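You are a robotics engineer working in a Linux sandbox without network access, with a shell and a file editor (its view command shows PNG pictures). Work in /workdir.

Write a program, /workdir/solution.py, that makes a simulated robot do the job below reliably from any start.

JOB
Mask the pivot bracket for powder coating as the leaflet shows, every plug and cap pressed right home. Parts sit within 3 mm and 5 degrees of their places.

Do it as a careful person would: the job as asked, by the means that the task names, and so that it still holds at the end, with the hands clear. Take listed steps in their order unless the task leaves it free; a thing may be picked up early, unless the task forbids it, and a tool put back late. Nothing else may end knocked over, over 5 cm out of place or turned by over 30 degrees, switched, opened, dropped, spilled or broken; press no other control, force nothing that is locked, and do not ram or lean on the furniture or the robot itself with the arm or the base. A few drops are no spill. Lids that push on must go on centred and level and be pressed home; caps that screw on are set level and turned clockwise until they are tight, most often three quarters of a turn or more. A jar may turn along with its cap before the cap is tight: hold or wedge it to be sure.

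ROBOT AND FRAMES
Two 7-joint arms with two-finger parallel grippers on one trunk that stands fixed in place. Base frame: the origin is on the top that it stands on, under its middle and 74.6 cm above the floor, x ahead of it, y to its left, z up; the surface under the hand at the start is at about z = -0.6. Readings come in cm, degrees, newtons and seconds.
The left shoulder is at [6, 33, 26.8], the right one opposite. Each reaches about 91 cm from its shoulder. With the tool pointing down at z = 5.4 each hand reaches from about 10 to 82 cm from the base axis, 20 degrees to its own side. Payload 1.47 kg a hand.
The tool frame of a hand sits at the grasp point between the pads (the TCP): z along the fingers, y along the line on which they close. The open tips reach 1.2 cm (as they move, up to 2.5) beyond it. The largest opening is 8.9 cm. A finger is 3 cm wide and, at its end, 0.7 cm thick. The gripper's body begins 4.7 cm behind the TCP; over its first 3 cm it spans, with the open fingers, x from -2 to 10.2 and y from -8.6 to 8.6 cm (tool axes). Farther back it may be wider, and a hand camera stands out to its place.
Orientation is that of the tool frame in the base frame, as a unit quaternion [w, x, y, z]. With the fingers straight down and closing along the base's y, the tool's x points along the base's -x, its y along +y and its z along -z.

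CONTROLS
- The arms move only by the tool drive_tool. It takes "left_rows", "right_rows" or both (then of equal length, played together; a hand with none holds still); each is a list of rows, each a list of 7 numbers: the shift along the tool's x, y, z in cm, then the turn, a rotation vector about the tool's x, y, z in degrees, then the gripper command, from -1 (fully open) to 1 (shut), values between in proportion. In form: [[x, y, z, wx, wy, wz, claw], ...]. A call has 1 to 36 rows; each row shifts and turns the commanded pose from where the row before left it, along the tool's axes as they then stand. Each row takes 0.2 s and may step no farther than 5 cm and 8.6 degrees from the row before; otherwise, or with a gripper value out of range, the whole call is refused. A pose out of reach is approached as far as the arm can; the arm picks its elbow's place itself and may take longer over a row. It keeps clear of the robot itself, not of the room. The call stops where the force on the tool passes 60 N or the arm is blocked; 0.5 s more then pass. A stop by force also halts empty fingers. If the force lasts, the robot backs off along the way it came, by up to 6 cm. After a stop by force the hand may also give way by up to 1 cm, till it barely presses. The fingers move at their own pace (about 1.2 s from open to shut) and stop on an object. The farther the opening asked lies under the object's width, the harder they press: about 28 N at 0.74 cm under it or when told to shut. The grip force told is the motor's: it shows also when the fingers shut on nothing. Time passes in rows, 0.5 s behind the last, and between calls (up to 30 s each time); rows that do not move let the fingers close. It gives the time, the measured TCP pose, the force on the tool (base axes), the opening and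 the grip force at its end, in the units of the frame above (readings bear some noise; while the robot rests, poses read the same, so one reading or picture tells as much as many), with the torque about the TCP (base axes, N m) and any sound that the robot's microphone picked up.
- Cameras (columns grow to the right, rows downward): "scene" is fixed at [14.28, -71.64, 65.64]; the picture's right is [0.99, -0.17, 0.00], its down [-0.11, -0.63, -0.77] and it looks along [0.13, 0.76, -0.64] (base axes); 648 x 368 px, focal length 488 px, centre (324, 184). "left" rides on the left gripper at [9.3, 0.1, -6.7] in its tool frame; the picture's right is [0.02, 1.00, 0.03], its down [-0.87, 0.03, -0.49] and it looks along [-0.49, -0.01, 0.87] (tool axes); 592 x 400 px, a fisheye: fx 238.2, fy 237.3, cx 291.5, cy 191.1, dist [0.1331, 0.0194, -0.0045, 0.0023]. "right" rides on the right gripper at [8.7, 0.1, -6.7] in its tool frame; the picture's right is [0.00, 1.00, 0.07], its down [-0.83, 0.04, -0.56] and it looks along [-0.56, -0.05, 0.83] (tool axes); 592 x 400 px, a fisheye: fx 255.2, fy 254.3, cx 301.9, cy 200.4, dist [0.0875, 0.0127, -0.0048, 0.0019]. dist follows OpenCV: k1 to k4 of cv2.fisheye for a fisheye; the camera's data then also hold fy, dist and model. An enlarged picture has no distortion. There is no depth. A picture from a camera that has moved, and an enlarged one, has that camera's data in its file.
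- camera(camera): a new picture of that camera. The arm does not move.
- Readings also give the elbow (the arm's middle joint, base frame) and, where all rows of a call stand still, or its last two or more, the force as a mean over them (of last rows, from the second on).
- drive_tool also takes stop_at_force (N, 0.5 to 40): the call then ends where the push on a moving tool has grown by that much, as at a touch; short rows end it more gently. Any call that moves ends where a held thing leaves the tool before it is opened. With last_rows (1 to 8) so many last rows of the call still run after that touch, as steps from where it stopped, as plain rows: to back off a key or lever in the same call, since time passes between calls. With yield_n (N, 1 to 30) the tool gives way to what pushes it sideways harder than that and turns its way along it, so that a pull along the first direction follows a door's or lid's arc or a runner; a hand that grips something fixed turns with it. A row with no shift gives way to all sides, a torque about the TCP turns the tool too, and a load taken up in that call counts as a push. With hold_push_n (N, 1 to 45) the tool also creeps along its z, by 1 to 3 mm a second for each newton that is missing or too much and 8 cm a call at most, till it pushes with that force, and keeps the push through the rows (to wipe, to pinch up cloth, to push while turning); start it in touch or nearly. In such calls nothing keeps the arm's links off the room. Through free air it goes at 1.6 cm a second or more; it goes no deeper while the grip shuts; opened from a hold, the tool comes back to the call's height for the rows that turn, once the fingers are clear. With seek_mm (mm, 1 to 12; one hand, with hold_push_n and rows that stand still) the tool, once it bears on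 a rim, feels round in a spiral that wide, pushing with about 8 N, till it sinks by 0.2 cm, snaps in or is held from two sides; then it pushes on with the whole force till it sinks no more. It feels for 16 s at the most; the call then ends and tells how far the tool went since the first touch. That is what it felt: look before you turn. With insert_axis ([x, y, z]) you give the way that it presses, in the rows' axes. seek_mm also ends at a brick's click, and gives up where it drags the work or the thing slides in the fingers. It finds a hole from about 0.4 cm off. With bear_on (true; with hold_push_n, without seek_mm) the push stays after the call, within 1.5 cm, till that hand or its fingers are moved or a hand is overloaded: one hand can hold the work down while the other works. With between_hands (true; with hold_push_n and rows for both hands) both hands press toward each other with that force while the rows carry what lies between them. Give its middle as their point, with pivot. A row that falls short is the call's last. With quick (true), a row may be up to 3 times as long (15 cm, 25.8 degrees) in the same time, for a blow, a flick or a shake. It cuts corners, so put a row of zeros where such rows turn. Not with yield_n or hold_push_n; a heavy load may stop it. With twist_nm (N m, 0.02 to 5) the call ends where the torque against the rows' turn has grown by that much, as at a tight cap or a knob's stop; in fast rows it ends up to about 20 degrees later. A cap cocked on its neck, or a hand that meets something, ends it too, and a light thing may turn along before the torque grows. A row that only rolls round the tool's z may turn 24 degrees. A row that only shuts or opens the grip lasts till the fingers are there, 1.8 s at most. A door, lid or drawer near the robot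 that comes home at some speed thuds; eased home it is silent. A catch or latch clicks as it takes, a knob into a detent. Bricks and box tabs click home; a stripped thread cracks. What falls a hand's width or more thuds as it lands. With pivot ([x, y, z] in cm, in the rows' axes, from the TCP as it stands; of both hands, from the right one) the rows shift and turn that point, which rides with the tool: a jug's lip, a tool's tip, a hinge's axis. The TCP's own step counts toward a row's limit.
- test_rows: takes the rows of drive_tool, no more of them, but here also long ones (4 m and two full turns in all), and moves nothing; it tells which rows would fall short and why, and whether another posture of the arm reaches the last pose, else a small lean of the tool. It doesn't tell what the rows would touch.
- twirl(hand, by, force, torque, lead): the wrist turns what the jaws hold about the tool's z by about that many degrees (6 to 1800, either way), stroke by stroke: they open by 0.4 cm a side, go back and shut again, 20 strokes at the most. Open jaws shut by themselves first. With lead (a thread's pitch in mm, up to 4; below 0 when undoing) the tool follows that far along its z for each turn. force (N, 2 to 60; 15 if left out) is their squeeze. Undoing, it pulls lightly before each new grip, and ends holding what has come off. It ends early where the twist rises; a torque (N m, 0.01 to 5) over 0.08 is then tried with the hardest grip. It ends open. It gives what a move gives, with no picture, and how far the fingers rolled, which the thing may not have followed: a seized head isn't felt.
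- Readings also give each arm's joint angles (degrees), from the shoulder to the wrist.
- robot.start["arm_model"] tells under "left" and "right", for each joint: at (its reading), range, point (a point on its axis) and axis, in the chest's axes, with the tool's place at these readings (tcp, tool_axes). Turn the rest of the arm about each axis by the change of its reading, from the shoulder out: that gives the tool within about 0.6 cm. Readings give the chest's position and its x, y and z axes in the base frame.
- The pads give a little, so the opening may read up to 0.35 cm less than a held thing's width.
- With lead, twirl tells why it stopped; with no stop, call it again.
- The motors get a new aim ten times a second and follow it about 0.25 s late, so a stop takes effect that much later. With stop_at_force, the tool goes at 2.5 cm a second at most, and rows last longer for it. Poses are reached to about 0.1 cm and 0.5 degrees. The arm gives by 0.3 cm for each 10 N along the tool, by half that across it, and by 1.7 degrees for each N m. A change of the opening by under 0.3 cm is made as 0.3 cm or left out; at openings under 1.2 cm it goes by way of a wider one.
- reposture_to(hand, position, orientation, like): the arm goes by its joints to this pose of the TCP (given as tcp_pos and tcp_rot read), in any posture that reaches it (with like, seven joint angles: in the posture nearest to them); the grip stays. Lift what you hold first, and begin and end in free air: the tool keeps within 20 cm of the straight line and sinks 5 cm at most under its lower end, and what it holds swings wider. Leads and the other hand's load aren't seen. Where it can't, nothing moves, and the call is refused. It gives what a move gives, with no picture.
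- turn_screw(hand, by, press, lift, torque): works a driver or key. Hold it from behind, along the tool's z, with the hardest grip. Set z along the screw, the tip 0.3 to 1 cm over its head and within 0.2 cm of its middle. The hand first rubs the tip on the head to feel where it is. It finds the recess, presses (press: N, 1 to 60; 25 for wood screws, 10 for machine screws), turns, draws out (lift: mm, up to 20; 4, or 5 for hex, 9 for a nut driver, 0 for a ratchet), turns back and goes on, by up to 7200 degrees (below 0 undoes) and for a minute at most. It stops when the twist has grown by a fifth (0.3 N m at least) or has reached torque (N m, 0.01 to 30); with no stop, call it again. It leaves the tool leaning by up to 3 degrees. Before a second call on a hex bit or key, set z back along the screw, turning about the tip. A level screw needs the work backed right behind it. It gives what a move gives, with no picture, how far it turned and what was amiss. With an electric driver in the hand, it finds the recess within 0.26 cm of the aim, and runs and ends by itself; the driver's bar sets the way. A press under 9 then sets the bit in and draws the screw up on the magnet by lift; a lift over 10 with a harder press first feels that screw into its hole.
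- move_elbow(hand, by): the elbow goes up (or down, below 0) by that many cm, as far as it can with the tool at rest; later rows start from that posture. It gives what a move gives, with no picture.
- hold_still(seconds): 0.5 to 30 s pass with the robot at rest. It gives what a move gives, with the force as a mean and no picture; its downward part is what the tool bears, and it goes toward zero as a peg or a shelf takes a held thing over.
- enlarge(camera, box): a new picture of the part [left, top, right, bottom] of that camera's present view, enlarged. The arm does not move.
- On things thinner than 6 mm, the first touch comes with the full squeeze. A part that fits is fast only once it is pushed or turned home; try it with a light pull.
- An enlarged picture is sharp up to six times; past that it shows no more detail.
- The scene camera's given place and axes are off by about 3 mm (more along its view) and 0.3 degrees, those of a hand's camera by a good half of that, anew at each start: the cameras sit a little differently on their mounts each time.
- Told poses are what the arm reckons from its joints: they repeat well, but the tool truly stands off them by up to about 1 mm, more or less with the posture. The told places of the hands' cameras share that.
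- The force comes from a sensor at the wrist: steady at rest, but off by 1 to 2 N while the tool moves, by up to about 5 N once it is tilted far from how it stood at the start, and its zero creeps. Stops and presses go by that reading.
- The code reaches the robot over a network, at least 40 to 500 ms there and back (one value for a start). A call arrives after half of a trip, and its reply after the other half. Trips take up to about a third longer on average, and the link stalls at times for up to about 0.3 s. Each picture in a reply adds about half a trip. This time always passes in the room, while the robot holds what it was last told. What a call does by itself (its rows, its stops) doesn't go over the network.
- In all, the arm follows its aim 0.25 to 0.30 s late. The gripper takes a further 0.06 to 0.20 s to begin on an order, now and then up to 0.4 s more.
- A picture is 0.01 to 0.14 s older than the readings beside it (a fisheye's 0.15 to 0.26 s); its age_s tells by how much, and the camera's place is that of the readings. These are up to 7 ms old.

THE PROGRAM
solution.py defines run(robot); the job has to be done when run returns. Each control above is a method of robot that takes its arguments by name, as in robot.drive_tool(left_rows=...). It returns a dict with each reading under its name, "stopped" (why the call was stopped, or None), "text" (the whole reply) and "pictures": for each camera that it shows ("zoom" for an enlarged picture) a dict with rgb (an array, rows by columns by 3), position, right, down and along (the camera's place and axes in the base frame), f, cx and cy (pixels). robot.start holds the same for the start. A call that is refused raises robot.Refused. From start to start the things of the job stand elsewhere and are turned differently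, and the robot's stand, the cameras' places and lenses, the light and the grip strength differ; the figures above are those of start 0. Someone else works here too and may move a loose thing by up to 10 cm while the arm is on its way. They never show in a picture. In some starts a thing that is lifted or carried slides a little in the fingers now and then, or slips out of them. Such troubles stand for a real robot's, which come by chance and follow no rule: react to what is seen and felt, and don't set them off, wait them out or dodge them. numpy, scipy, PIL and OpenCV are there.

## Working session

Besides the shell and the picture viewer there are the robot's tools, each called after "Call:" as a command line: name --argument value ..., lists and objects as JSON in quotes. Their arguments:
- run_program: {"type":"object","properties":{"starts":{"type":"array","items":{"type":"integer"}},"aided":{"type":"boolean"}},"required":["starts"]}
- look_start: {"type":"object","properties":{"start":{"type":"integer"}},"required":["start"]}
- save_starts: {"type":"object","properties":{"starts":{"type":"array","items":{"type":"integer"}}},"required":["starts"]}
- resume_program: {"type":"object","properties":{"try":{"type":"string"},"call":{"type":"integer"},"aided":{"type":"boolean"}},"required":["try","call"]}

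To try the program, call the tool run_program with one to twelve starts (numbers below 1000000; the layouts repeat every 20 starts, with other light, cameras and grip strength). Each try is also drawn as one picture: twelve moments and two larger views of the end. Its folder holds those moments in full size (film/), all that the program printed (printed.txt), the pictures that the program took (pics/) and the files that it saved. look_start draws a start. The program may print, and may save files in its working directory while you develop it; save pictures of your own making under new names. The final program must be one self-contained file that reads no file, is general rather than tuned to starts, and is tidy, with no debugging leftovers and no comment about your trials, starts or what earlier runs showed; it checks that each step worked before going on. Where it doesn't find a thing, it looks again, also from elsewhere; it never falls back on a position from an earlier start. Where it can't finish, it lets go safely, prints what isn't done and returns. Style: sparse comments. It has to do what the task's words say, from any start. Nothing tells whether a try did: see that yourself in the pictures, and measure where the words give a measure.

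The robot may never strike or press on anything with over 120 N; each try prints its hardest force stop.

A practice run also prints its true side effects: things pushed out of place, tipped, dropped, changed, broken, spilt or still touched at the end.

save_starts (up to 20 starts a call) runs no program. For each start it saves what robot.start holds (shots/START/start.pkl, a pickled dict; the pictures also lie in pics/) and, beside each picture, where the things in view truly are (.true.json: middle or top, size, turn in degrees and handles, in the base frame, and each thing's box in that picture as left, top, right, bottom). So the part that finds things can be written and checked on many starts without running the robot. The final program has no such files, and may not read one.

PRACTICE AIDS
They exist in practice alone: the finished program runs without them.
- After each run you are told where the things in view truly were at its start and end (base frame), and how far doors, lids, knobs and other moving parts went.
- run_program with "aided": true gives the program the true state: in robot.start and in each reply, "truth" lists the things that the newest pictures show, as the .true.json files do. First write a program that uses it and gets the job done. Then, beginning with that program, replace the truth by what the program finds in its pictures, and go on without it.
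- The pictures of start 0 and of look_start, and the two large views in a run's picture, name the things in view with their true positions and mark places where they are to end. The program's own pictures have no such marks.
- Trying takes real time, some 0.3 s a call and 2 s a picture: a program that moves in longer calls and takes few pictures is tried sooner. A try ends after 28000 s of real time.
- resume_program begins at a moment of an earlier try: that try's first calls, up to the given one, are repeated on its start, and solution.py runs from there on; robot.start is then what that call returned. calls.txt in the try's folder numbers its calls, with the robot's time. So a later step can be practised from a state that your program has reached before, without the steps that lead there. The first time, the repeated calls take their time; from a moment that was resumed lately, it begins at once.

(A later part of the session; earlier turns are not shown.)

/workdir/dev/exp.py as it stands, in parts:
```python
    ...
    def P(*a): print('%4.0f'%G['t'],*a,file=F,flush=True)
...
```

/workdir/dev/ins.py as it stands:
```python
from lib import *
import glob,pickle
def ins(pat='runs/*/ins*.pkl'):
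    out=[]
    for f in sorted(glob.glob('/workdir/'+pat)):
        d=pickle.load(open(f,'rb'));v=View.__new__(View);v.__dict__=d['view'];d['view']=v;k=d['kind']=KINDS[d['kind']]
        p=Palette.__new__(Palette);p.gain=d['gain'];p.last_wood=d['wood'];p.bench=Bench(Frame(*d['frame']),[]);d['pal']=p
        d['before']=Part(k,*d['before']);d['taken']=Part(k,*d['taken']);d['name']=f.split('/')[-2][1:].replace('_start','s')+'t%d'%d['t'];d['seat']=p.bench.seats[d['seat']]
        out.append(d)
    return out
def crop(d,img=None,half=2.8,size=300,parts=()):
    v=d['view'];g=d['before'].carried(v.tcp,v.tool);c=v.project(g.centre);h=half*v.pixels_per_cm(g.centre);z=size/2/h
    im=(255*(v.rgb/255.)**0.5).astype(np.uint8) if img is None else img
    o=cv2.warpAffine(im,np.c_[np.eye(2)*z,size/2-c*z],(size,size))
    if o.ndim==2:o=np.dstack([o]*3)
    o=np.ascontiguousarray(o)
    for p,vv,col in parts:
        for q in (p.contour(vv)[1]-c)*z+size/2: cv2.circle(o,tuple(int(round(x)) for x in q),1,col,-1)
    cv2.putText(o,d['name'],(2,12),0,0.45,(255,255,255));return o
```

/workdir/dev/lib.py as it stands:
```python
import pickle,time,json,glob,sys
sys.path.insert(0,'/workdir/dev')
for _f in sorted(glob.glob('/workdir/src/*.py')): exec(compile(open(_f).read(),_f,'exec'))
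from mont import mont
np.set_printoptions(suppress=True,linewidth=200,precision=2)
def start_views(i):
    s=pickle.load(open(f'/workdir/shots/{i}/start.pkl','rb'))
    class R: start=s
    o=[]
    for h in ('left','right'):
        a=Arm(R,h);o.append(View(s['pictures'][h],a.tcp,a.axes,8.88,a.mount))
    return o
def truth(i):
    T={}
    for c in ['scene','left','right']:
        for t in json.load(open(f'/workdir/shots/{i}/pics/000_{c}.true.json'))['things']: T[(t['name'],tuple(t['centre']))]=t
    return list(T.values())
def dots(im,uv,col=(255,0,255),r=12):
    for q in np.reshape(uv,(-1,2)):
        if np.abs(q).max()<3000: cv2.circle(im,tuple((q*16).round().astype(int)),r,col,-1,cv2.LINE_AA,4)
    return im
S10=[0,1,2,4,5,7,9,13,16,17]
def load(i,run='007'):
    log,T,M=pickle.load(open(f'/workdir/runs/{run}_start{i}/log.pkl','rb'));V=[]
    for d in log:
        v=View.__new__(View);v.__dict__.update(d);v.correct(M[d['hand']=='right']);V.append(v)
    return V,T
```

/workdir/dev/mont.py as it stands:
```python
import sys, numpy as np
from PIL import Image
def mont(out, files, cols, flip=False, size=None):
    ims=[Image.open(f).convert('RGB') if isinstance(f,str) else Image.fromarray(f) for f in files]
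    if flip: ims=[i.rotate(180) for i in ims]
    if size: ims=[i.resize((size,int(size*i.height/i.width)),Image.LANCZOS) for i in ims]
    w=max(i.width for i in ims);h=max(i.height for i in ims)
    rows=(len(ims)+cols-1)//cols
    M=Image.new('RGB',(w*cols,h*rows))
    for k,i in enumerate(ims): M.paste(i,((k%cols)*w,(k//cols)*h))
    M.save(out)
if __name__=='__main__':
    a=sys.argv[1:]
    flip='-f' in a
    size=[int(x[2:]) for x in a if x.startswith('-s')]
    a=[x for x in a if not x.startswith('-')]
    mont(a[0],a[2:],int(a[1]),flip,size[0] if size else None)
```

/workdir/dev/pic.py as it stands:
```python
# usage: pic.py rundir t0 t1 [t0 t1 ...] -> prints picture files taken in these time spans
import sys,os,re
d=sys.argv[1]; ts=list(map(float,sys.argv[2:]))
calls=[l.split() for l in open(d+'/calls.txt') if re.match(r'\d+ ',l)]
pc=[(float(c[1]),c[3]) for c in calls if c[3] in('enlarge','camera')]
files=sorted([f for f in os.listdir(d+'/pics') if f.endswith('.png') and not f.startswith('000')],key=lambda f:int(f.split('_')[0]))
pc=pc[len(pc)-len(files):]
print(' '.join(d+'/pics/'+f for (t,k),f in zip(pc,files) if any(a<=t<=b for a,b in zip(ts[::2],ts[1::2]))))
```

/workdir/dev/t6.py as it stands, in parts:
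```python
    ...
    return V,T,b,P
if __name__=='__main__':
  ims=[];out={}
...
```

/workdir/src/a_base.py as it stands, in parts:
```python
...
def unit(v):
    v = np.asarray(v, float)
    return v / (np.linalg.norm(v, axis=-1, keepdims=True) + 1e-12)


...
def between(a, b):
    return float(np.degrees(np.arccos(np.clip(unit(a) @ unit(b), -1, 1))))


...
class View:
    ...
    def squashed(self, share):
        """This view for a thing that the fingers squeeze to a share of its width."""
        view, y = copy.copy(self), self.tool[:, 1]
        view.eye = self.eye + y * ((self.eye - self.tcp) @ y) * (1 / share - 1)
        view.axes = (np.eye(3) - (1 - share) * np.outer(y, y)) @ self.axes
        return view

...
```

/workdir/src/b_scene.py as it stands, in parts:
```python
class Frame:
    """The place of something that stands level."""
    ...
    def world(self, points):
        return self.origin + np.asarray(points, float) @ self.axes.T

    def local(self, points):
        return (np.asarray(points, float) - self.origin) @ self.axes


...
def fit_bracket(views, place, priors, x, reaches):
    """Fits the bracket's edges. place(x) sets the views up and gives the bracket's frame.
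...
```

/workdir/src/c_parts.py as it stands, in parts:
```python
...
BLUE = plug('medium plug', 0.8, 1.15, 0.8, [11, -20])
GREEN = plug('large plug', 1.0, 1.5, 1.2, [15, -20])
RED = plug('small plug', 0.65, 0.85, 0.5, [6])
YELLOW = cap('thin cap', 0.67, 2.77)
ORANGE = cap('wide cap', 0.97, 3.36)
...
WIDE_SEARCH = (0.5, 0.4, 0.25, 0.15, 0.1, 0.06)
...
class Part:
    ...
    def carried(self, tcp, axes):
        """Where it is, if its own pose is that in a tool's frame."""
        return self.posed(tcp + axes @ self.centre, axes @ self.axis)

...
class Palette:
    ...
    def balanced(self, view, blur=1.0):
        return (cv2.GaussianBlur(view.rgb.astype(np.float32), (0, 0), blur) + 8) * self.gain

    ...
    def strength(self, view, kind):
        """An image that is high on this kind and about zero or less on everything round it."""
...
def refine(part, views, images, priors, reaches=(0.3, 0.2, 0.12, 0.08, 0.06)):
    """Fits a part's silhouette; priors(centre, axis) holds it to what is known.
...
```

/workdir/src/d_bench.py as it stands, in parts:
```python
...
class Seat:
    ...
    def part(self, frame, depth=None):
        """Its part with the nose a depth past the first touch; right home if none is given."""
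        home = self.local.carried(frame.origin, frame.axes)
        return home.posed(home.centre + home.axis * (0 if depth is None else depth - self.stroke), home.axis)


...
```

View /tmp/m.png

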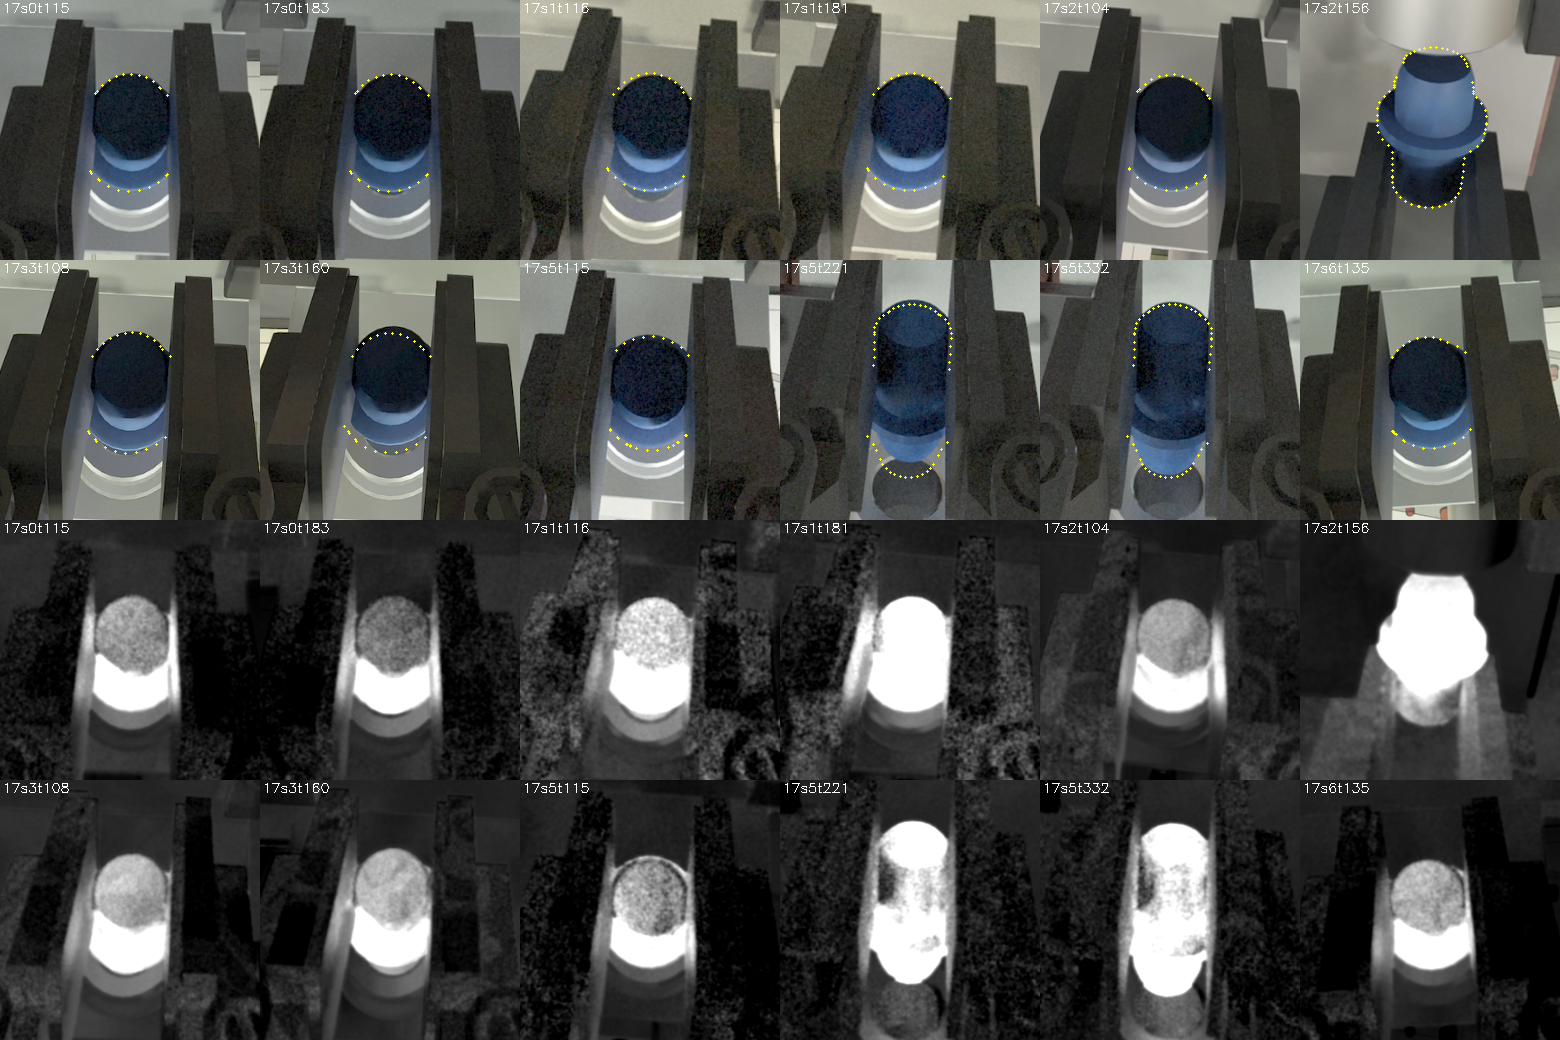

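```bash
cd /workdir && ls runs/017_start0 | grep -v ins; sed -n '/^BRACKET_PORTS\|^PLATE/,$p' src/b_scene.py; sed -n '/^def profiles/,/^def match/p' src/b_scene.py | head -50
```

```text
calls.txt
film
film.png
out.txt
pics
printed.txt
solution.py
PLATE_OVER_TABLE = 2.4
BRACKET_HOLES = [(-4.6, 10, 0), (-5, 0, 0), (-4.6, -10, 0), (5.2, 4.5, 6), (5.2, -4.5, 6)]
BRACKET_STUDS = [(0, 5, 0), (0, -5, 0), (-4.8, 5, 0), (-4.8, -5, 0)]
BRACKET_PINS = [(5.2, 10.5, 6), (5.2, -10.5, 6)]
BRACKET_PORTS = [(1.6, 9.6, 3.8), (1.6, -9.6, 3.8)]
BRACKET_BORE = (0, 0, 1.8)


def bracket_outline(spacing, round_holes):
    return (outline([(-1.5, 13, 0), (-6.8, 13, 0), (-6.8, -13, 0), (-1.5, -13, 0)], spacing)
            + outline([(3.2, -13, 6), (7.2, -13, 6), (7.2, 13, 6), (3.2, 13, 6)], spacing)
            + outline([(4.7, -1.4, 6), (4.7, 1.4, 6), (5.7, 1.4, 6), (5.7, -1.4, 6), (4.7, -1.4, 6)], spacing / 2)
            + [circle(hole, 0.5, round_holes, Y, X) for hole in BRACKET_HOLES])


def bracket_edges(eye):
    """The bracket's edges that are seen from an eye in its frame."""
    curves = bracket_outline(0.5, 20) + [line((3.2, -13, 6), (3.2, 13, 6), 50), circle(BRACKET_BORE, 1.2, 30)]
    curves += [circle(port, 0.8, 24, Y, Z) for port in BRACKET_PORTS]
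    for feet, axis, radius, length in ((BRACKET_STUDS, Z, 0.4, 1.8), (BRACKET_PINS, Z, 0.7, 2.4), (BRACKET_PORTS, X, 1.4, 1.1)):
        for foot in feet:
            side = radius * unit(np.cross(axis, foot - eye))
            curves += [line(foot + k * side + 0.2 * axis, foot + k * side + length * axis, 6) for k in (1, -1)]
    points, along = joined(curves)
    seen = ~crosses_box(points, eye, (3.25, -12.95, 0), (7.15, 12.95, 5.95))
    return points[seen], along[seen]


def image_normals(view, points, along):
    pixels = view.project(points)
    return pixels, unit(view.project(points + 0.01 * along) - pixels)[:, ::-1] * [1, -1]


def profiles(image, pixels, normals, reach):
    """The image's slope across each edge point, every half pixel, and those offsets."""
    offsets = np.arange(-np.ceil(reach) - 1, np.ceil(reach) + 1.1, 0.5)
    places = pixels[:, None] + offsets[:, None] * normals[:, None]
    aside = normals[:, None, ::-1] * [1, -1]
    values = sum(sample(image, places + k * aside) for k in (-1.5, 0, 1.5)) / 3
    return 2 * np.gradient(values, axis=1), offsets


def strongest(slopes, offsets):
    """The offset and strength of the best peak in each profile, near ones preferred."""
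    middle = slopes[:, 1:-1]
    peaks = middle * (middle >= slopes[:, :-2]) * (middle > slopes[:, 2:])
    k = (peaks * np.exp(-(offsets[1:-1] / offsets[-1]) ** 2)).argmax(1)
    rows = np.arange(len(k))
    a, b, c = slopes[rows, k], slopes[rows, k + 1], slopes[rows, k + 2]
    return offsets[k + 1] + 0.25 * np.clip((a - c) / (a - 2 * b + c - 1e-9), -1, 1), np.maximum(peaks[rows, k], 0)


def robust_step(misses, priors, x, reach, floor):
    """One step of a fit to misses in pixels, of which some are outliers."""
    def residuals(x):
        return np.r_[misses(x), priors(x)]

    base = residuals(x)
    jac = np.array([(residuals(x + 1e-3 * e) - base) / 1e-3 for e in np.eye(len(x))]).T
    step, weights, edges = np.zeros(len(x)), np.ones(len(base)), len(base) - len(priors(x))
    for scale in np.geomspace(max(reach, floor), max(floor, reach / 6), 12):
        weights[:edges] = 1 / (1 + ((base + jac @ step)[:edges] / scale) ** 2)
        step = -np.linalg.solve(jac.T @ (jac * weights[:, None]) + 1e-6 * np.eye(len(x)), jac.T @ (weights * base))
    return x + step


def fit_bracket(views, place, priors, x, reaches):
    """Fits the bracket's edges. place(x) sets the views up and gives the bracket's frame.

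    Gives x and the least share of edges that agree in any view.
    """
    images = [grey(v) for v in views]

    def misses(x):
        frame = place(x)
        return [((v.project(frame.world(p)) - q) * n).sum(1) for v, (p, q, n, _) in zip(views, found)]

    for reach in reaches:
        frame, found = place(x), []
        for view, image in zip(views, images):
            points, along = bracket_edges(frame.local(view.eye))
            seen = view.shows(frame.world(points))
            pixels, normals = image_normals(view, frame.world(points[seen]), along[seen] @ frame.axes.T)
            span = max(2, reach * view.pixels_per_cm(frame.origin))
            slopes, offsets = profiles(image, pixels, normals, span)
            offset, strength = strongest(np.abs(slopes), offsets)
            weight = np.clip(strength / sample(image, pixels) / 0.04 - 0.2, 0, 1)
            found.append((points[seen], pixels + offset[:, None] * normals, normals, weight))
        x = robust_step(lambda x: np.concatenate([m * f[3] for m, f in zip(misses(x), found)]), priors, x, span, 0.4)
    return x, min(np.sum((np.abs(m) < 1) & (f[3] > 0)) / max(len(m), 60) for m, f in zip(misses(x), found))


def calibrate(views, frame, height=None):
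    """The bracket's frame and how the camera sits on the hand, from views at several turns."""
    spread = np.r_[[0.17] * 6, ([0.04] * 3 + [0.06] * 3) * len(views)]

    def place(x):
        for view, slack in zip(views, x[10:].reshape(-1, 6)):
            view.correct(x[4:10] + slack)
        return Frame(x[:3], x[3])

    def priors(x):
        return np.append(x[4:] / spread, 0 if height is None else (x[2] - height) / 0.02)

    x = np.r_[frame.origin, frame.yaw, 0 * spread]
    x, agree = fit_bracket(views, place, priors, x, (0.6, 0.4, 0.25, 0.15, 0.1, 0.1, 0.07))
    return place(x), x[4:10], agree


def search_bracket(views):
    return match_outline(views, [np.log(grey(v)) for v in views], bracket_outline(1.3, 4),
                         [(20, 52), (-28, 24), (1.5, 2.5), (-50, 50)], [1, 1, 1, 5], 0.4)


def rectangle(half, z, spacing):
    x, y = half
    return outline([(-x, -y, z), (x, -y, z), (x, y, z), (-x, y, z), (-x, -y, z)], spacing)


def profiles(image, pixels, normals, reach):
    """The image's slope across each edge point, every half pixel, and those offsets."""
    offsets = np.arange(-np.ceil(reach) - 1, np.ceil(reach) + 1.1, 0.5)
    places = pixels[:, None] + offsets[:, None] * normals[:, None]
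    aside = normals[:, None, ::-1] * [1, -1]
    values = sum(sample(image, places + k * aside) for k in (-1.5, 0, 1.5)) / 3
    return 2 * np.gradient(values, axis=1), offsets


def strongest(slopes, offsets):
    """The offset and strength of the best peak in each profile, near ones preferred."""
    middle = slopes[:, 1:-1]
    peaks = middle * (middle >= slopes[:, :-2]) * (middle > slopes[:, 2:])
    k = (peaks * np.exp(-(offsets[1:-1] / offsets[-1]) ** 2)).argmax(1)
    rows = np.arange(len(k))
    a, b, c = slopes[rows, k], slopes[rows, k + 1], slopes[rows, k + 2]
    return offsets[k + 1] + 0.25 * np.clip((a - c) / (a - 2 * b + c - 1e-9), -1, 1), np.maximum(peaks[rows, k], 0)


def robust_step(misses, priors, x, reach, floor):
    """One step of a fit to misses in pixels, of which some are outliers."""
    def residuals(x):
        return np.r_[misses(x), priors(x)]

    base = residuals(x)
    jac = np.array([(residuals(x + 1e-3 * e) - base) / 1e-3 for e in np.eye(len(x))]).T
    step, weights, edges = np.zeros(len(x)), np.ones(len(base)), len(base) - len(priors(x))
    for scale in np.geomspace(max(reach, floor), max(floor, reach / 6), 12):
        weights[:edges] = 1 / (1 + ((base + jac @ step)[:edges] / scale) ** 2)
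        step = -np.linalg.solve(jac.T @ (jac * weights[:, None]) + 1e-6 * np.eye(len(x)), jac.T @ (weights * base))
    return x + step


def fit_bracket(views, place, priors, x, reaches):
    """Fits the bracket's edges. place(x) sets the views up and gives the bracket's frame.

    Gives x and the least share of edges that agree in any view.
    """
    images = [grey(v) for v in views]

    def misses(x):
        frame = place(x)
        return [((v.project(frame.world(p)) - q) * n).sum(1) for v, (p, q, n, _) in zip(views, found)]

    for reach in reaches:
        frame, found = place(x), []
        for view, image in zip(views, images):
            points, along = bracket_edges(frame.local(view.eye))
            seen = view.shows(frame.world(points))
            pixels, normals = image_normals(view, frame.world(points[seen]), along[seen] @ frame.axes.T)
```

```bash
cd /workdir && cat >> dev/ins.py <<'EOF'
END={0:(1.81,"31.0 11.1 32.0 -8.9 31.1 1.1 41.5 -2.9 41.1 6.1 35.8 6.3 31.5 -3.9 31.0 6.1 36.3 -3.7 40.8 12.05 41.8 -8.9 36.1 1.3"),
1:(2.24,"35.7 -12.6 37.0 -22.5 45.5 -7.2 35.2 -2.6 46.3 -16.2 35.5 -7.6 40.2 -7.2 36.4 -17.6 41.2 -17.2 44.9 -1.2 46.8 -22.2 40.7 -12.2"),
2:(2.0,"31.8 8.5 31.4 -11.5 31.2 -1.5 41.3 -6.2 41.5 2.8 31.5 3.5 36.1 -6.6 36.3 3.4 31.3 -6.5 41.2 -12.2 41.6 8.8 36.2 -1.6"),
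3:(2.22,"30.5 -7.4 33.1 12.4 31.4 2.6 42.1 5.7 30.9 -2.4 35.7 -3.1 37.0 6.8 32.3 7.5 42.9 11.6 40.1 -9.2 36.3 1.9"),
5:(2.04,"31.1 -8.0 29.9 -17.9 41.9 -5.2 33.1 1.8 30.5 -13.0 36.9 -3.9 35.3 -13.7 32.1 -3.1 42.9 0.7 39.5 -20.0 36.1 -8.8"),
6:(1.6,"32.3 -4.4 30.9 -14.3 43.2 -1.8 41.6 -10.7 34.5 5.4 38.2 -0.4 36.3 -10.2 33.4 0.5 31.6 -9.4 44.3 4.1 40.5 -16.6 37.3 -5.3")}
def true_frame(d):
    s=int(d['name'].split('s')[1].split('t')[0]);z,t=END[s];P=np.array(t.split(),float).reshape(-1,2)
    F=Frame(*d['frame']);L=np.array([x.local.centre for x in d['pal'].bench.seats[2:]])
    L=L[np.linalg.norm(F.world(L)[None,:,:2]-P[:,None],axis=2).argmin(1)]
    from scipy.optimize import least_squares
    x=least_squares(lambda x:(Frame(np.r_[x[:2],z],x[2]).world(L)[:,:2]-P).ravel(),np.r_[F.origin[:2],F.yaw]).x
    return Frame(np.r_[x[:2],z],x[2])
EOF
cat > dev/t11.py <<'EOF'
from ins import *
D=ins('runs/017*/ins*.pkl')
for d in D: d['F']=true_frame(d)
def fpart(d,ratio,lean,along):
    v,k=d['view'],d['kind'];guess=d['before'].carried(v.tcp,v.tool);sight=unit(guess.centre-v.eye)
    def priors(centre, axis):
        slide = centre - guess.centre
        return np.r_[slide / 0.3, slide @ sight / along, (axis @ v.tool - d['taken'].axis) / np.radians([lean, 0.3, lean])]
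    sq = v if k.is_plug else v.squashed(np.clip(v.opening / 2 / k.radius, 0.5, 1))
    im=d['pal'].strength(v,k)
    if ratio: im=100*im/(d['pal'].balanced(v,0.8).max(-1)+ratio-1)
    d['sq']=sq
    return refine(guess,[sq],[im],priors,WIDE_SEARCH)
def fframe(d,s,sw):
    v=d['view'];F=Frame(*d['frame']);way=d['seat'].part(F).axis
    pr=(lambda x:x/[0.04,0.04,0.015]) if s is None else (lambda x:np.r_[x/s,x@way/sw])
    x,ag=fit_bracket([v],lambda x:Frame(F.origin+x,F.yaw),pr,np.zeros(3),(0.35,0.2,0.1,0.07))
    return Frame(F.origin+x,F.yaw)
def err(d,p,F):
    v=d['view'];way=d['seat'].part(F).axis;e=(d['seat'].part(F).centre-p.centre)-(d['seat'].part(d['F']).centre-d['truth']['centre'])
    return np.r_[e@np.array([np.cross(v.tool[:,1],way),v.tool[:,1],way]).T,between(p.axis,-Z)-d['truth']['tilt'],p.score]
if __name__=='__main__':
  FS={o:[fframe(d,*o) for d in D] for o in [(None,0),(0.06,0.02),(0.06,0.04),(0.06,1),(0.15,1)]}
  PS={o:[fpart(d,*o) for d in D] for o in [(0,1,0.02),(1,1,0.02),(15,1,0.02),(1,2.5,0.02),(1,2.5,0.05)]}
  def rep(po,fo):
    E=np.array([err(d,p,F) for d,p,F in zip(D,PS[po],FS[fo])]);print(po,fo)
    for ks in ([BLUE],[GREEN,RED],[YELLOW,ORANGE]):
        e=E[[d['kind'] in ks for d in D]];print('    ',ks[0].name,'mean',e.mean(0),'sd',e.std(0)[:4],'max',np.abs(e).max(0)[:4],'minscore %.2f'%e[:,4].min())
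  for fo in FS: rep((1,1,0.02),fo)
  for po in PS: rep(po,(0.06,0.04))
EOF
cd dev && python3 t11.py
```

```text
(1, 1, 0.02) (None, 0)
     medium plug mean [ 0.07 -0.01  0.06  0.58  0.6 ] sd [0.05 0.04 0.09 1.14] max [0.17 0.08 0.19 2.82] minscore 0.35
     large plug mean [ 0.02 -0.02 -0.01  0.47  0.68] sd [0.05 0.03 0.05 0.72] max [0.13 0.13 0.12 2.21] minscore 0.51
     thin cap mean [ 0.    0.01 -0.01  0.66  0.69] sd [0.07 0.05 0.05 1.05] max [0.23 0.11 0.12 3.14] minscore 0.39
(1, 1, 0.02) (0.06, 0.02)
     medium plug mean [ 0.03 -0.01  0.06  0.58  0.6 ] sd [0.04 0.04 0.1  1.14] max [0.13 0.07 0.19 2.82] minscore 0.35
     large plug mean [ 0.02 -0.02 -0.01  0.47  0.68] sd [0.05 0.03 0.05 0.72] max [0.13 0.12 0.12 2.21] minscore 0.51
     thin cap mean [ 0.01  0.01 -0.01  0.66  0.69] sd [0.08 0.05 0.05 1.05] max [0.27 0.12 0.12 3.14] minscore 0.39
(1, 1, 0.02) (0.06, 0.04)
     medium plug mean [ 0.03 -0.02  0.05  0.58  0.6 ] sd [0.04 0.04 0.09 1.14] max [0.11 0.08 0.16 2.82] minscore 0.35
     large plug mean [ 0.03 -0.02 -0.01  0.47  0.68] sd [0.05 0.03 0.05 0.72] max [0.13 0.12 0.13 2.21] minscore 0.51
     thin cap mean [0.01 0.01 0.01 0.66 0.69] sd [0.08 0.05 0.05 1.05] max [0.23 0.12 0.12 3.14] minscore 0.39
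(1, 1, 0.02) (0.06, 1)
     medium plug mean [ 0.02 -0.02  0.04  0.58  0.6 ] sd [0.04 0.04 0.08 1.14] max [0.11 0.08 0.15 2.82] minscore 0.35
     large plug mean [ 0.03 -0.02 -0.02  0.47  0.68] sd [0.06 0.03 0.05 0.72] max [0.14 0.12 0.13 2.21] minscore 0.51
     thin cap mean [0.   0.01 0.03 0.66 0.69] sd [0.08 0.05 0.07 1.05] max [0.22 0.12 0.18 3.14] minscore 0.39
(1, 1, 0.02) (0.15, 1)
     medium plug mean [ 0.01 -0.02  0.03  0.58  0.6 ] sd [0.04 0.04 0.09 1.14] max [0.1  0.08 0.15 2.82] minscore 0.35
     large plug mean [ 0.03 -0.02 -0.02  0.47  0.68] sd [0.06 0.03 0.06 0.72] max [0.16 0.12 0.13 2.21] minscore 0.51
     thin cap mean [0.   0.01 0.09 0.66 0.69] sd [0.12 0.07 0.15 1.05] max [0.36 0.17 0.48 3.14] minscore 0.39
(0, 1, 0.02) (0.06, 0.04)
     medium plug mean [-0.02 -0.    0.1   2.49  0.45] sd [0.04 0.04 0.13 3.08] max [0.1  0.07 0.28 6.97] minscore 0.32
     large plug mean [ 0.03 -0.02 -0.01  0.3   0.67] sd [0.05 0.03 0.05 0.59] max [0.13 0.12 0.12 1.75] minscore 0.51
     thin cap mean [0.01 0.01 0.   0.57 0.68] sd [0.08 0.05 0.05 0.97] max [0.23 0.14 0.11 2.91] minscore 0.34
(1, 1, 0.02) (0.06, 0.04)
     medium plug mean [ 0.03 -0.02  0.05  0.58  0.6 ] sd [0.04 0.04 0.09 1.14] max [0.11 0.08 0.16 2.82] minscore 0.35
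     large plug mean [ 0.03 -0.02 -0.01  0.47  0.68] sd [0.05 0.03 0.05 0.72] max [0.13 0.12 0.13 2.21] minscore 0.51
     thin cap mean [0.01 0.01 0.01 0.66 0.69] sd [0.08 0.05 0.05 1.05] max [0.23 0.12 0.12 3.14] minscore 0.39
(15, 1, 0.02) (0.06, 0.04)
     medium plug mean [ 0.02 -0.02  0.05  0.45  0.59] sd [0.04 0.04 0.09 1.15] max [0.11 0.09 0.17 2.61] minscore 0.34
     large plug mean [ 0.03 -0.02 -0.01  0.44  0.68] sd [0.05 0.03 0.05 0.7 ] max [0.13 0.12 0.13 2.14] minscore 0.49
     thin cap mean [0.01 0.01 0.01 0.62 0.69] sd [0.08 0.05 0.05 1.06] max [0.23 0.18 0.12 2.89] minscore 0.41
(1, 2.5, 0.02) (0.06, 0.04)
     medium plug mean [ 0.03 -0.01  0.05 -0.45  0.7 ] sd [0.04 0.04 0.09 0.91] max [0.12 0.07 0.18 2.25] minscore 0.56
     large plug mean [ 0.03 -0.02 -0.01  0.65  0.68] sd [0.05 0.03 0.05 0.83] max [0.13 0.12 0.12 2.85] minscore 0.50
     thin cap mean [0.01 0.01 0.01 1.87 0.74] sd [0.09 0.05 0.05 1.41] max [0.23 0.15 0.11 5.37] minscore 0.41
(1, 2.5, 0.05) (0.06, 0.04)
     medium plug mean [ 0.02 -0.01  0.05 -0.38  0.7 ] sd [0.04 0.04 0.09 0.9 ] max [0.11 0.07 0.17 2.18] minscore 0.56
     large plug mean [ 0.05 -0.02 -0.02  0.58  0.7 ] sd [0.07 0.03 0.05 0.77] max [0.2  0.12 0.14 2.6 ] minscore 0.56
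     thin cap mean [0.02 0.01 0.   1.66 0.75] sd [0.09 0.05 0.05 1.39] max [0.25 0.12 0.11 5.02] minscore 0.42
```

```bash
cd /workdir && awk '$1>866&&$1<905' runs/017_start2/out.txt | cut -c1-420; awk '$1>880&&$1<925' runs/017_start3/out.txt | cut -c1-200;  python3 dev/mont.py /tmp/m.png 3 -s480 $(python3 dev/pic.py runs/017_start3 880 896 | cut -d' ' -f1-3)
```

```text
 868   push 12 0.53/6 0.53/11 0.53/16 lat [ 0.03 -0.04 -0.  ] 3N
 870  PRESSED <pin [ 5.2 10.5]> true-est [-0.02  0.    0.05] tilt 0
 870 FIT <wide cap [ 44.   -45.96   0.65] tilt 90 h -19 s0.00>
 878  looked right [1, 0, 0, 0, 1] 1s
 878  plan seat <wide cap [ 44.06 -45.81   0.62] tilt 90 h -19 s0.87> true-est [-0.06 -0.09 -0.02] tilt 90 -> (2.60 <H 1.9 2.8> ([ 42.55 -45.29   2.36] -18.85 55)) 0s
 884    ! [] stopped in row 14 (right hand): the arm was blocked (arm near the robot's body); the comma F [ 0.2 -1.2  0.1]
 884 MISS in go : stopped in row 14 (right hand): the arm was blocked (arm near the robot's body); the commanded pose is now the measured one | [ 43.24 -44.31  11.86] -0.13978398317764018 42.08378988539181 [-168.9    3.6  126.5  166.8  -57.5  -30.    18.3] 3.0 0.1 ['go', 'move']
 886 FIT <wide cap [ 44.06 -45.81   0.62] tilt 90 h -19 s0.87>
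 890  looked right [1, 0, 0, 0, 1] 1s
 890  plan seat <wide cap [ 44.15 -45.92   0.62] tilt 90 h -19 s0.90> true-est [-0.15  0.02 -0.02] tilt 90 -> (2.60 <H 1.9 2.8> ([ 42.63 -45.4    2.36] -18.96 55)) 0s
 882  PRESSED <stud [-4.8  5. ]> true-est [ 0.04 -0.06  0.03] tilt 0
 882 FIT <thin cap [ 24.05 -20.34   2.34] tilt 90 h -122 s0.68>
 887  looked right [1, 0, 1, 1, 2] 1s
 887  plan seat <thin cap [ 24.09 -20.37   2.34] tilt 90 h -121 s0.52> true-est [ 0.11  0.07 -0.04] tilt 89 -> None 0s
 887  plan free <thin cap [ 24.09 -20.37   2.34] tilt 90 h -121 s0.52> true-est [ 0.11  0.07 -0.04] tilt 89 -> None 1s
 887 MISS in fit_one : the part cannot be taken from here | [ 22.58 -18.11  17.78] 125.02166718259429 -5 [   2.2  -64.5   39.6  162.9   31.2   76.4 -110.5] 3.0 0.0 ['fit_one']
 891 FIT <thin cap [ 24.09 -20.37   2.34] tilt 90 h -121 s0.52>
 895  looked right [1, 0, 1, 1, 2] 1s
 895  plan seat <thin cap [ 24.2  -20.24   2.34] tilt 90 h -121 s0.68> true-est [ 0.   -0.06 -0.04] tilt 89 -> None 0s
 895  plan free <thin cap [ 24.2  -20.24   2.34] tilt 90 h -121 s0.68> true-est [ 0.   -0.06 -0.04] tilt 89 -> None 1s
 895 MISS in fit_one : the part cannot be taken from here | [ 22.63 -18.16  17.85] 124.89032423506364 -5 [   3.3  -64.    38.8  163.    30.1   75.7 -109.6] 3.0 0.2 ['fit_one']
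 899 FIT <thin cap [ 24.2  -20.24   2.34] tilt 90 h -121 s0.68>
 908  looked left [1, 0, 1, 1, 2] 1s
 908  plan seat <thin cap [ 24.15 -20.24   2.29] tilt 90 h -121 s0.67> true-est [ 0.05 -0.06  0.01] tilt 89 -> None 0s
 908  plan free <thin cap [ 24.15 -20.24   2.29] tilt 90 h -121 s0.67> true-est [ 0.05 -0.06  0.01] tilt 89 -> (5.74 <H 2.8 3.7> ([ 25.19 -20.85   4.08] 149.39 0)) 1s
 924  picked [1.17 0.   1.75] lean 174 w 2.55 5.4 true-est [ 0.01 -0.02 -0.07] tilt 89
```

View /tmp/m.png

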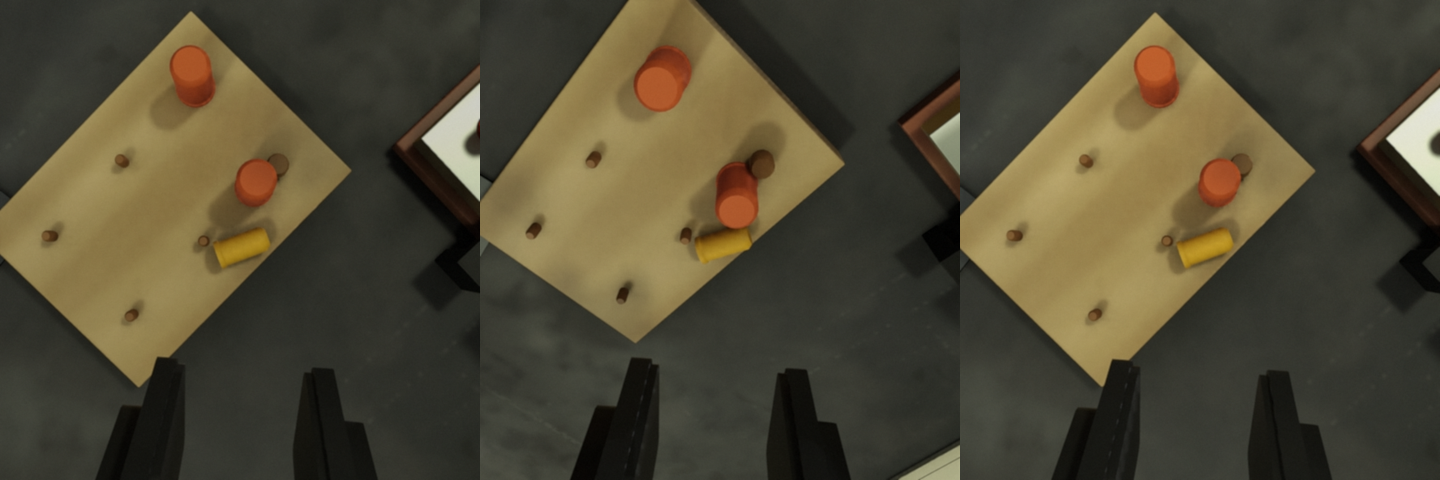

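```bash
cd /workdir && awk '$2>870&&$2<878' runs/015_start7/calls.txt; cat > solution.py <<'EOF'
def run(robot):
    def show(r):
        print(r['clock'],r['right_tcp_pos'],r['right_ft_force'],r['right_gripper_width'],r['right_grasp_force'],[(t['centre'],t.get('tilt')) for t in r.get('truth',[]) if 'wide' in t['name'] and t['centre'][1]<-25 or 'peg' in t['name']],r['stopped'],[l for l in r['text'].split('\n') if l.startswith('heard')])
    show(robot.start)
    for k in range(8): show(robot.drive_tool(right_rows=[[0,0,-0.35*(k>0),0,0,0,0.7]]*1))
EOF
```

```text
767 870.3 s drive_tool
768 871.2 s drive_tool
769 873.3 s drive_tool
770 875.6 s drive_tool
771 875.9 s test_rows
772 876.2 s test_rows
```

Call:
resume_program --try "015_start7" --call 769 --aided true

```text
start 7: the program ran to its end; ended at 882 s after 8 calls; force stops 1, the hardest at 60 N; side effects: pm orange1 is still touched; picture: runs/018_start7/film.png
truly, at the start (base frame, cm): medium masking plug middle [25.6, 13.5, 1.5], turned 0.0 degrees; medium masking plug middle [24.9, 8.0, 1.5], turned 59.0 degrees; large masking plug middle [30.8, 21.1, 0.9], turned -136.0 degrees; small masking plug middle [20.8, 19.6, 1.5], turned -179.0 degrees; small masking plug middle [20.1, 14.2, 1.5], turned -175.0 degrees; small masking plug middle [19.4, 8.7, 1.5], turned 172.0 degrees; small masking plug middle [23.4, 35.0, 0.1], turned 90.0 degrees; small masking plug middle [14.6, 14.8, 1.5], turned -155.0 degrees; thin masking cap middle [42.1, -37.9, 2.4], turned -7.0 degrees; thin masking cap middle [43.4, -43.0, 2.4], turned 13.0 degrees; thin masking cap middle [35.0, -39.0, 1.7], turned 121.0 degrees; thin masking cap middle [35.4, -43.9, 1.7], turned 38.0 degrees; wide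 masking cap middle [41.5, -28.8, 2.7], turned 14.0 degrees; wide masking cap middle [34.7, -32.0, 2.7], turned 175.0 degrees; peg board middle [38.9, -36.7, 0.7], turned -77.0 degrees; plug board middle [20.1, 14.2, 0.2], turned -97.0 degrees
truly, at the end (base frame, cm): medium masking plug middle [40.6, 2.2, 5.5], turned -80.0 degrees; medium masking plug middle [43.9, -16.8, 5.5], turned -82.0 degrees; large masking plug middle [41.1, -7.5, 3.9], turned 140.0 degrees; small masking plug middle [34.9, 1.6, 2.1], turned -134.0 degrees; small masking plug middle [36.2, -8.3, 2.1], turned -175.0 degrees; small masking plug middle [38.3, -18.1, 2.1], turned 172.0 degrees; small masking plug middle [47.0, -11.0, 8.1], turned -144.0 degrees; small masking plug middle [45.5, -2.2, 8.1], turned -80.0 degrees; thin masking cap middle [40.3, -2.6, 3.0], turned 113.0 degrees; thin masking cap middle [42.0, -12.4, 3.0], turned 104.0 degrees; thin masking cap middle [37.3, -13.2, 3.0], turned 144.0 degrees; thin masking cap middle [35.6, -3.4, 3.0], turned 154.0 degrees; wide masking cap middle [44.5, 3.7, 9.3], turned 73.0 degrees; wide masking cap middle [34.6, -32.1, 3.8], turned -180.0 degrees; peg board middle [38.9, -36.7, 0.7], turned -76.0 degrees; offcuts tub middle [56.0, 50.2, 3.9], turned -104.0 degrees
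873.3 [34.67, -31.93, 3.98] [-0.2, 0.1, 0.0] 1.92 16.2 [([34.7, -32.0, 2.7], 0), ([38.9, -36.7, 0.7], 0)] None []
874.2 [34.67, -31.93, 3.98] [-0.1, 0.3, 0.0] 1.92 16.0 [([34.7, -32.0, 2.7], 0), ([38.9, -36.7, 0.7], 0)] None []
875.1 [34.64, -31.93, 4.37] [0.0, 0.3, -0.3] 1.92 16.4 [([34.6, -32.0, 3.2], 0), ([38.9, -36.7, 0.7], 0)] None []
876.1 [34.65, -31.91, 4.69] [0.0, 0.4, -0.2] 1.92 16.6 [([34.7, -32.0, 3.5], 0), ([38.9, -36.7, 0.7], 0)] None []
877.0 [34.69, -32.01, 5.04] [-0.5, -0.3, 0.0] 1.92 16.3 [([34.7, -32.1, 3.8], 0), ([38.9, -36.7, 0.7], 0)] None []
878.6 [34.71, -31.95, 5.37] [-0.3, 0.7, 0.2] 1.89 14.5 [([34.7, -32.1, 2.7], 0), ([38.9, -36.7, 0.7], 0)] None []
879.6 [34.67, -31.98, 5.73] [0.0, 0.2, -0.2] 1.89 14.6 [([34.6, -32.1, 3.1], 0), ([38.9, -36.7, 0.7], 0)] None []
880.5 [34.64, -31.99, 6.08] [0.1, 0.4, -0.2] 1.89 14.4 [([34.6, -32.1, 3.4], 0), ([38.9, -36.7, 0.7], 0)] None []
881.4 [34.66, -31.98, 6.43] [-0.2, 0.1, 0.2] 1.89 14.7 [([34.6, -32.1, 3.8], 0), ([38.9, -36.7, 0.7], 0)] None []
```

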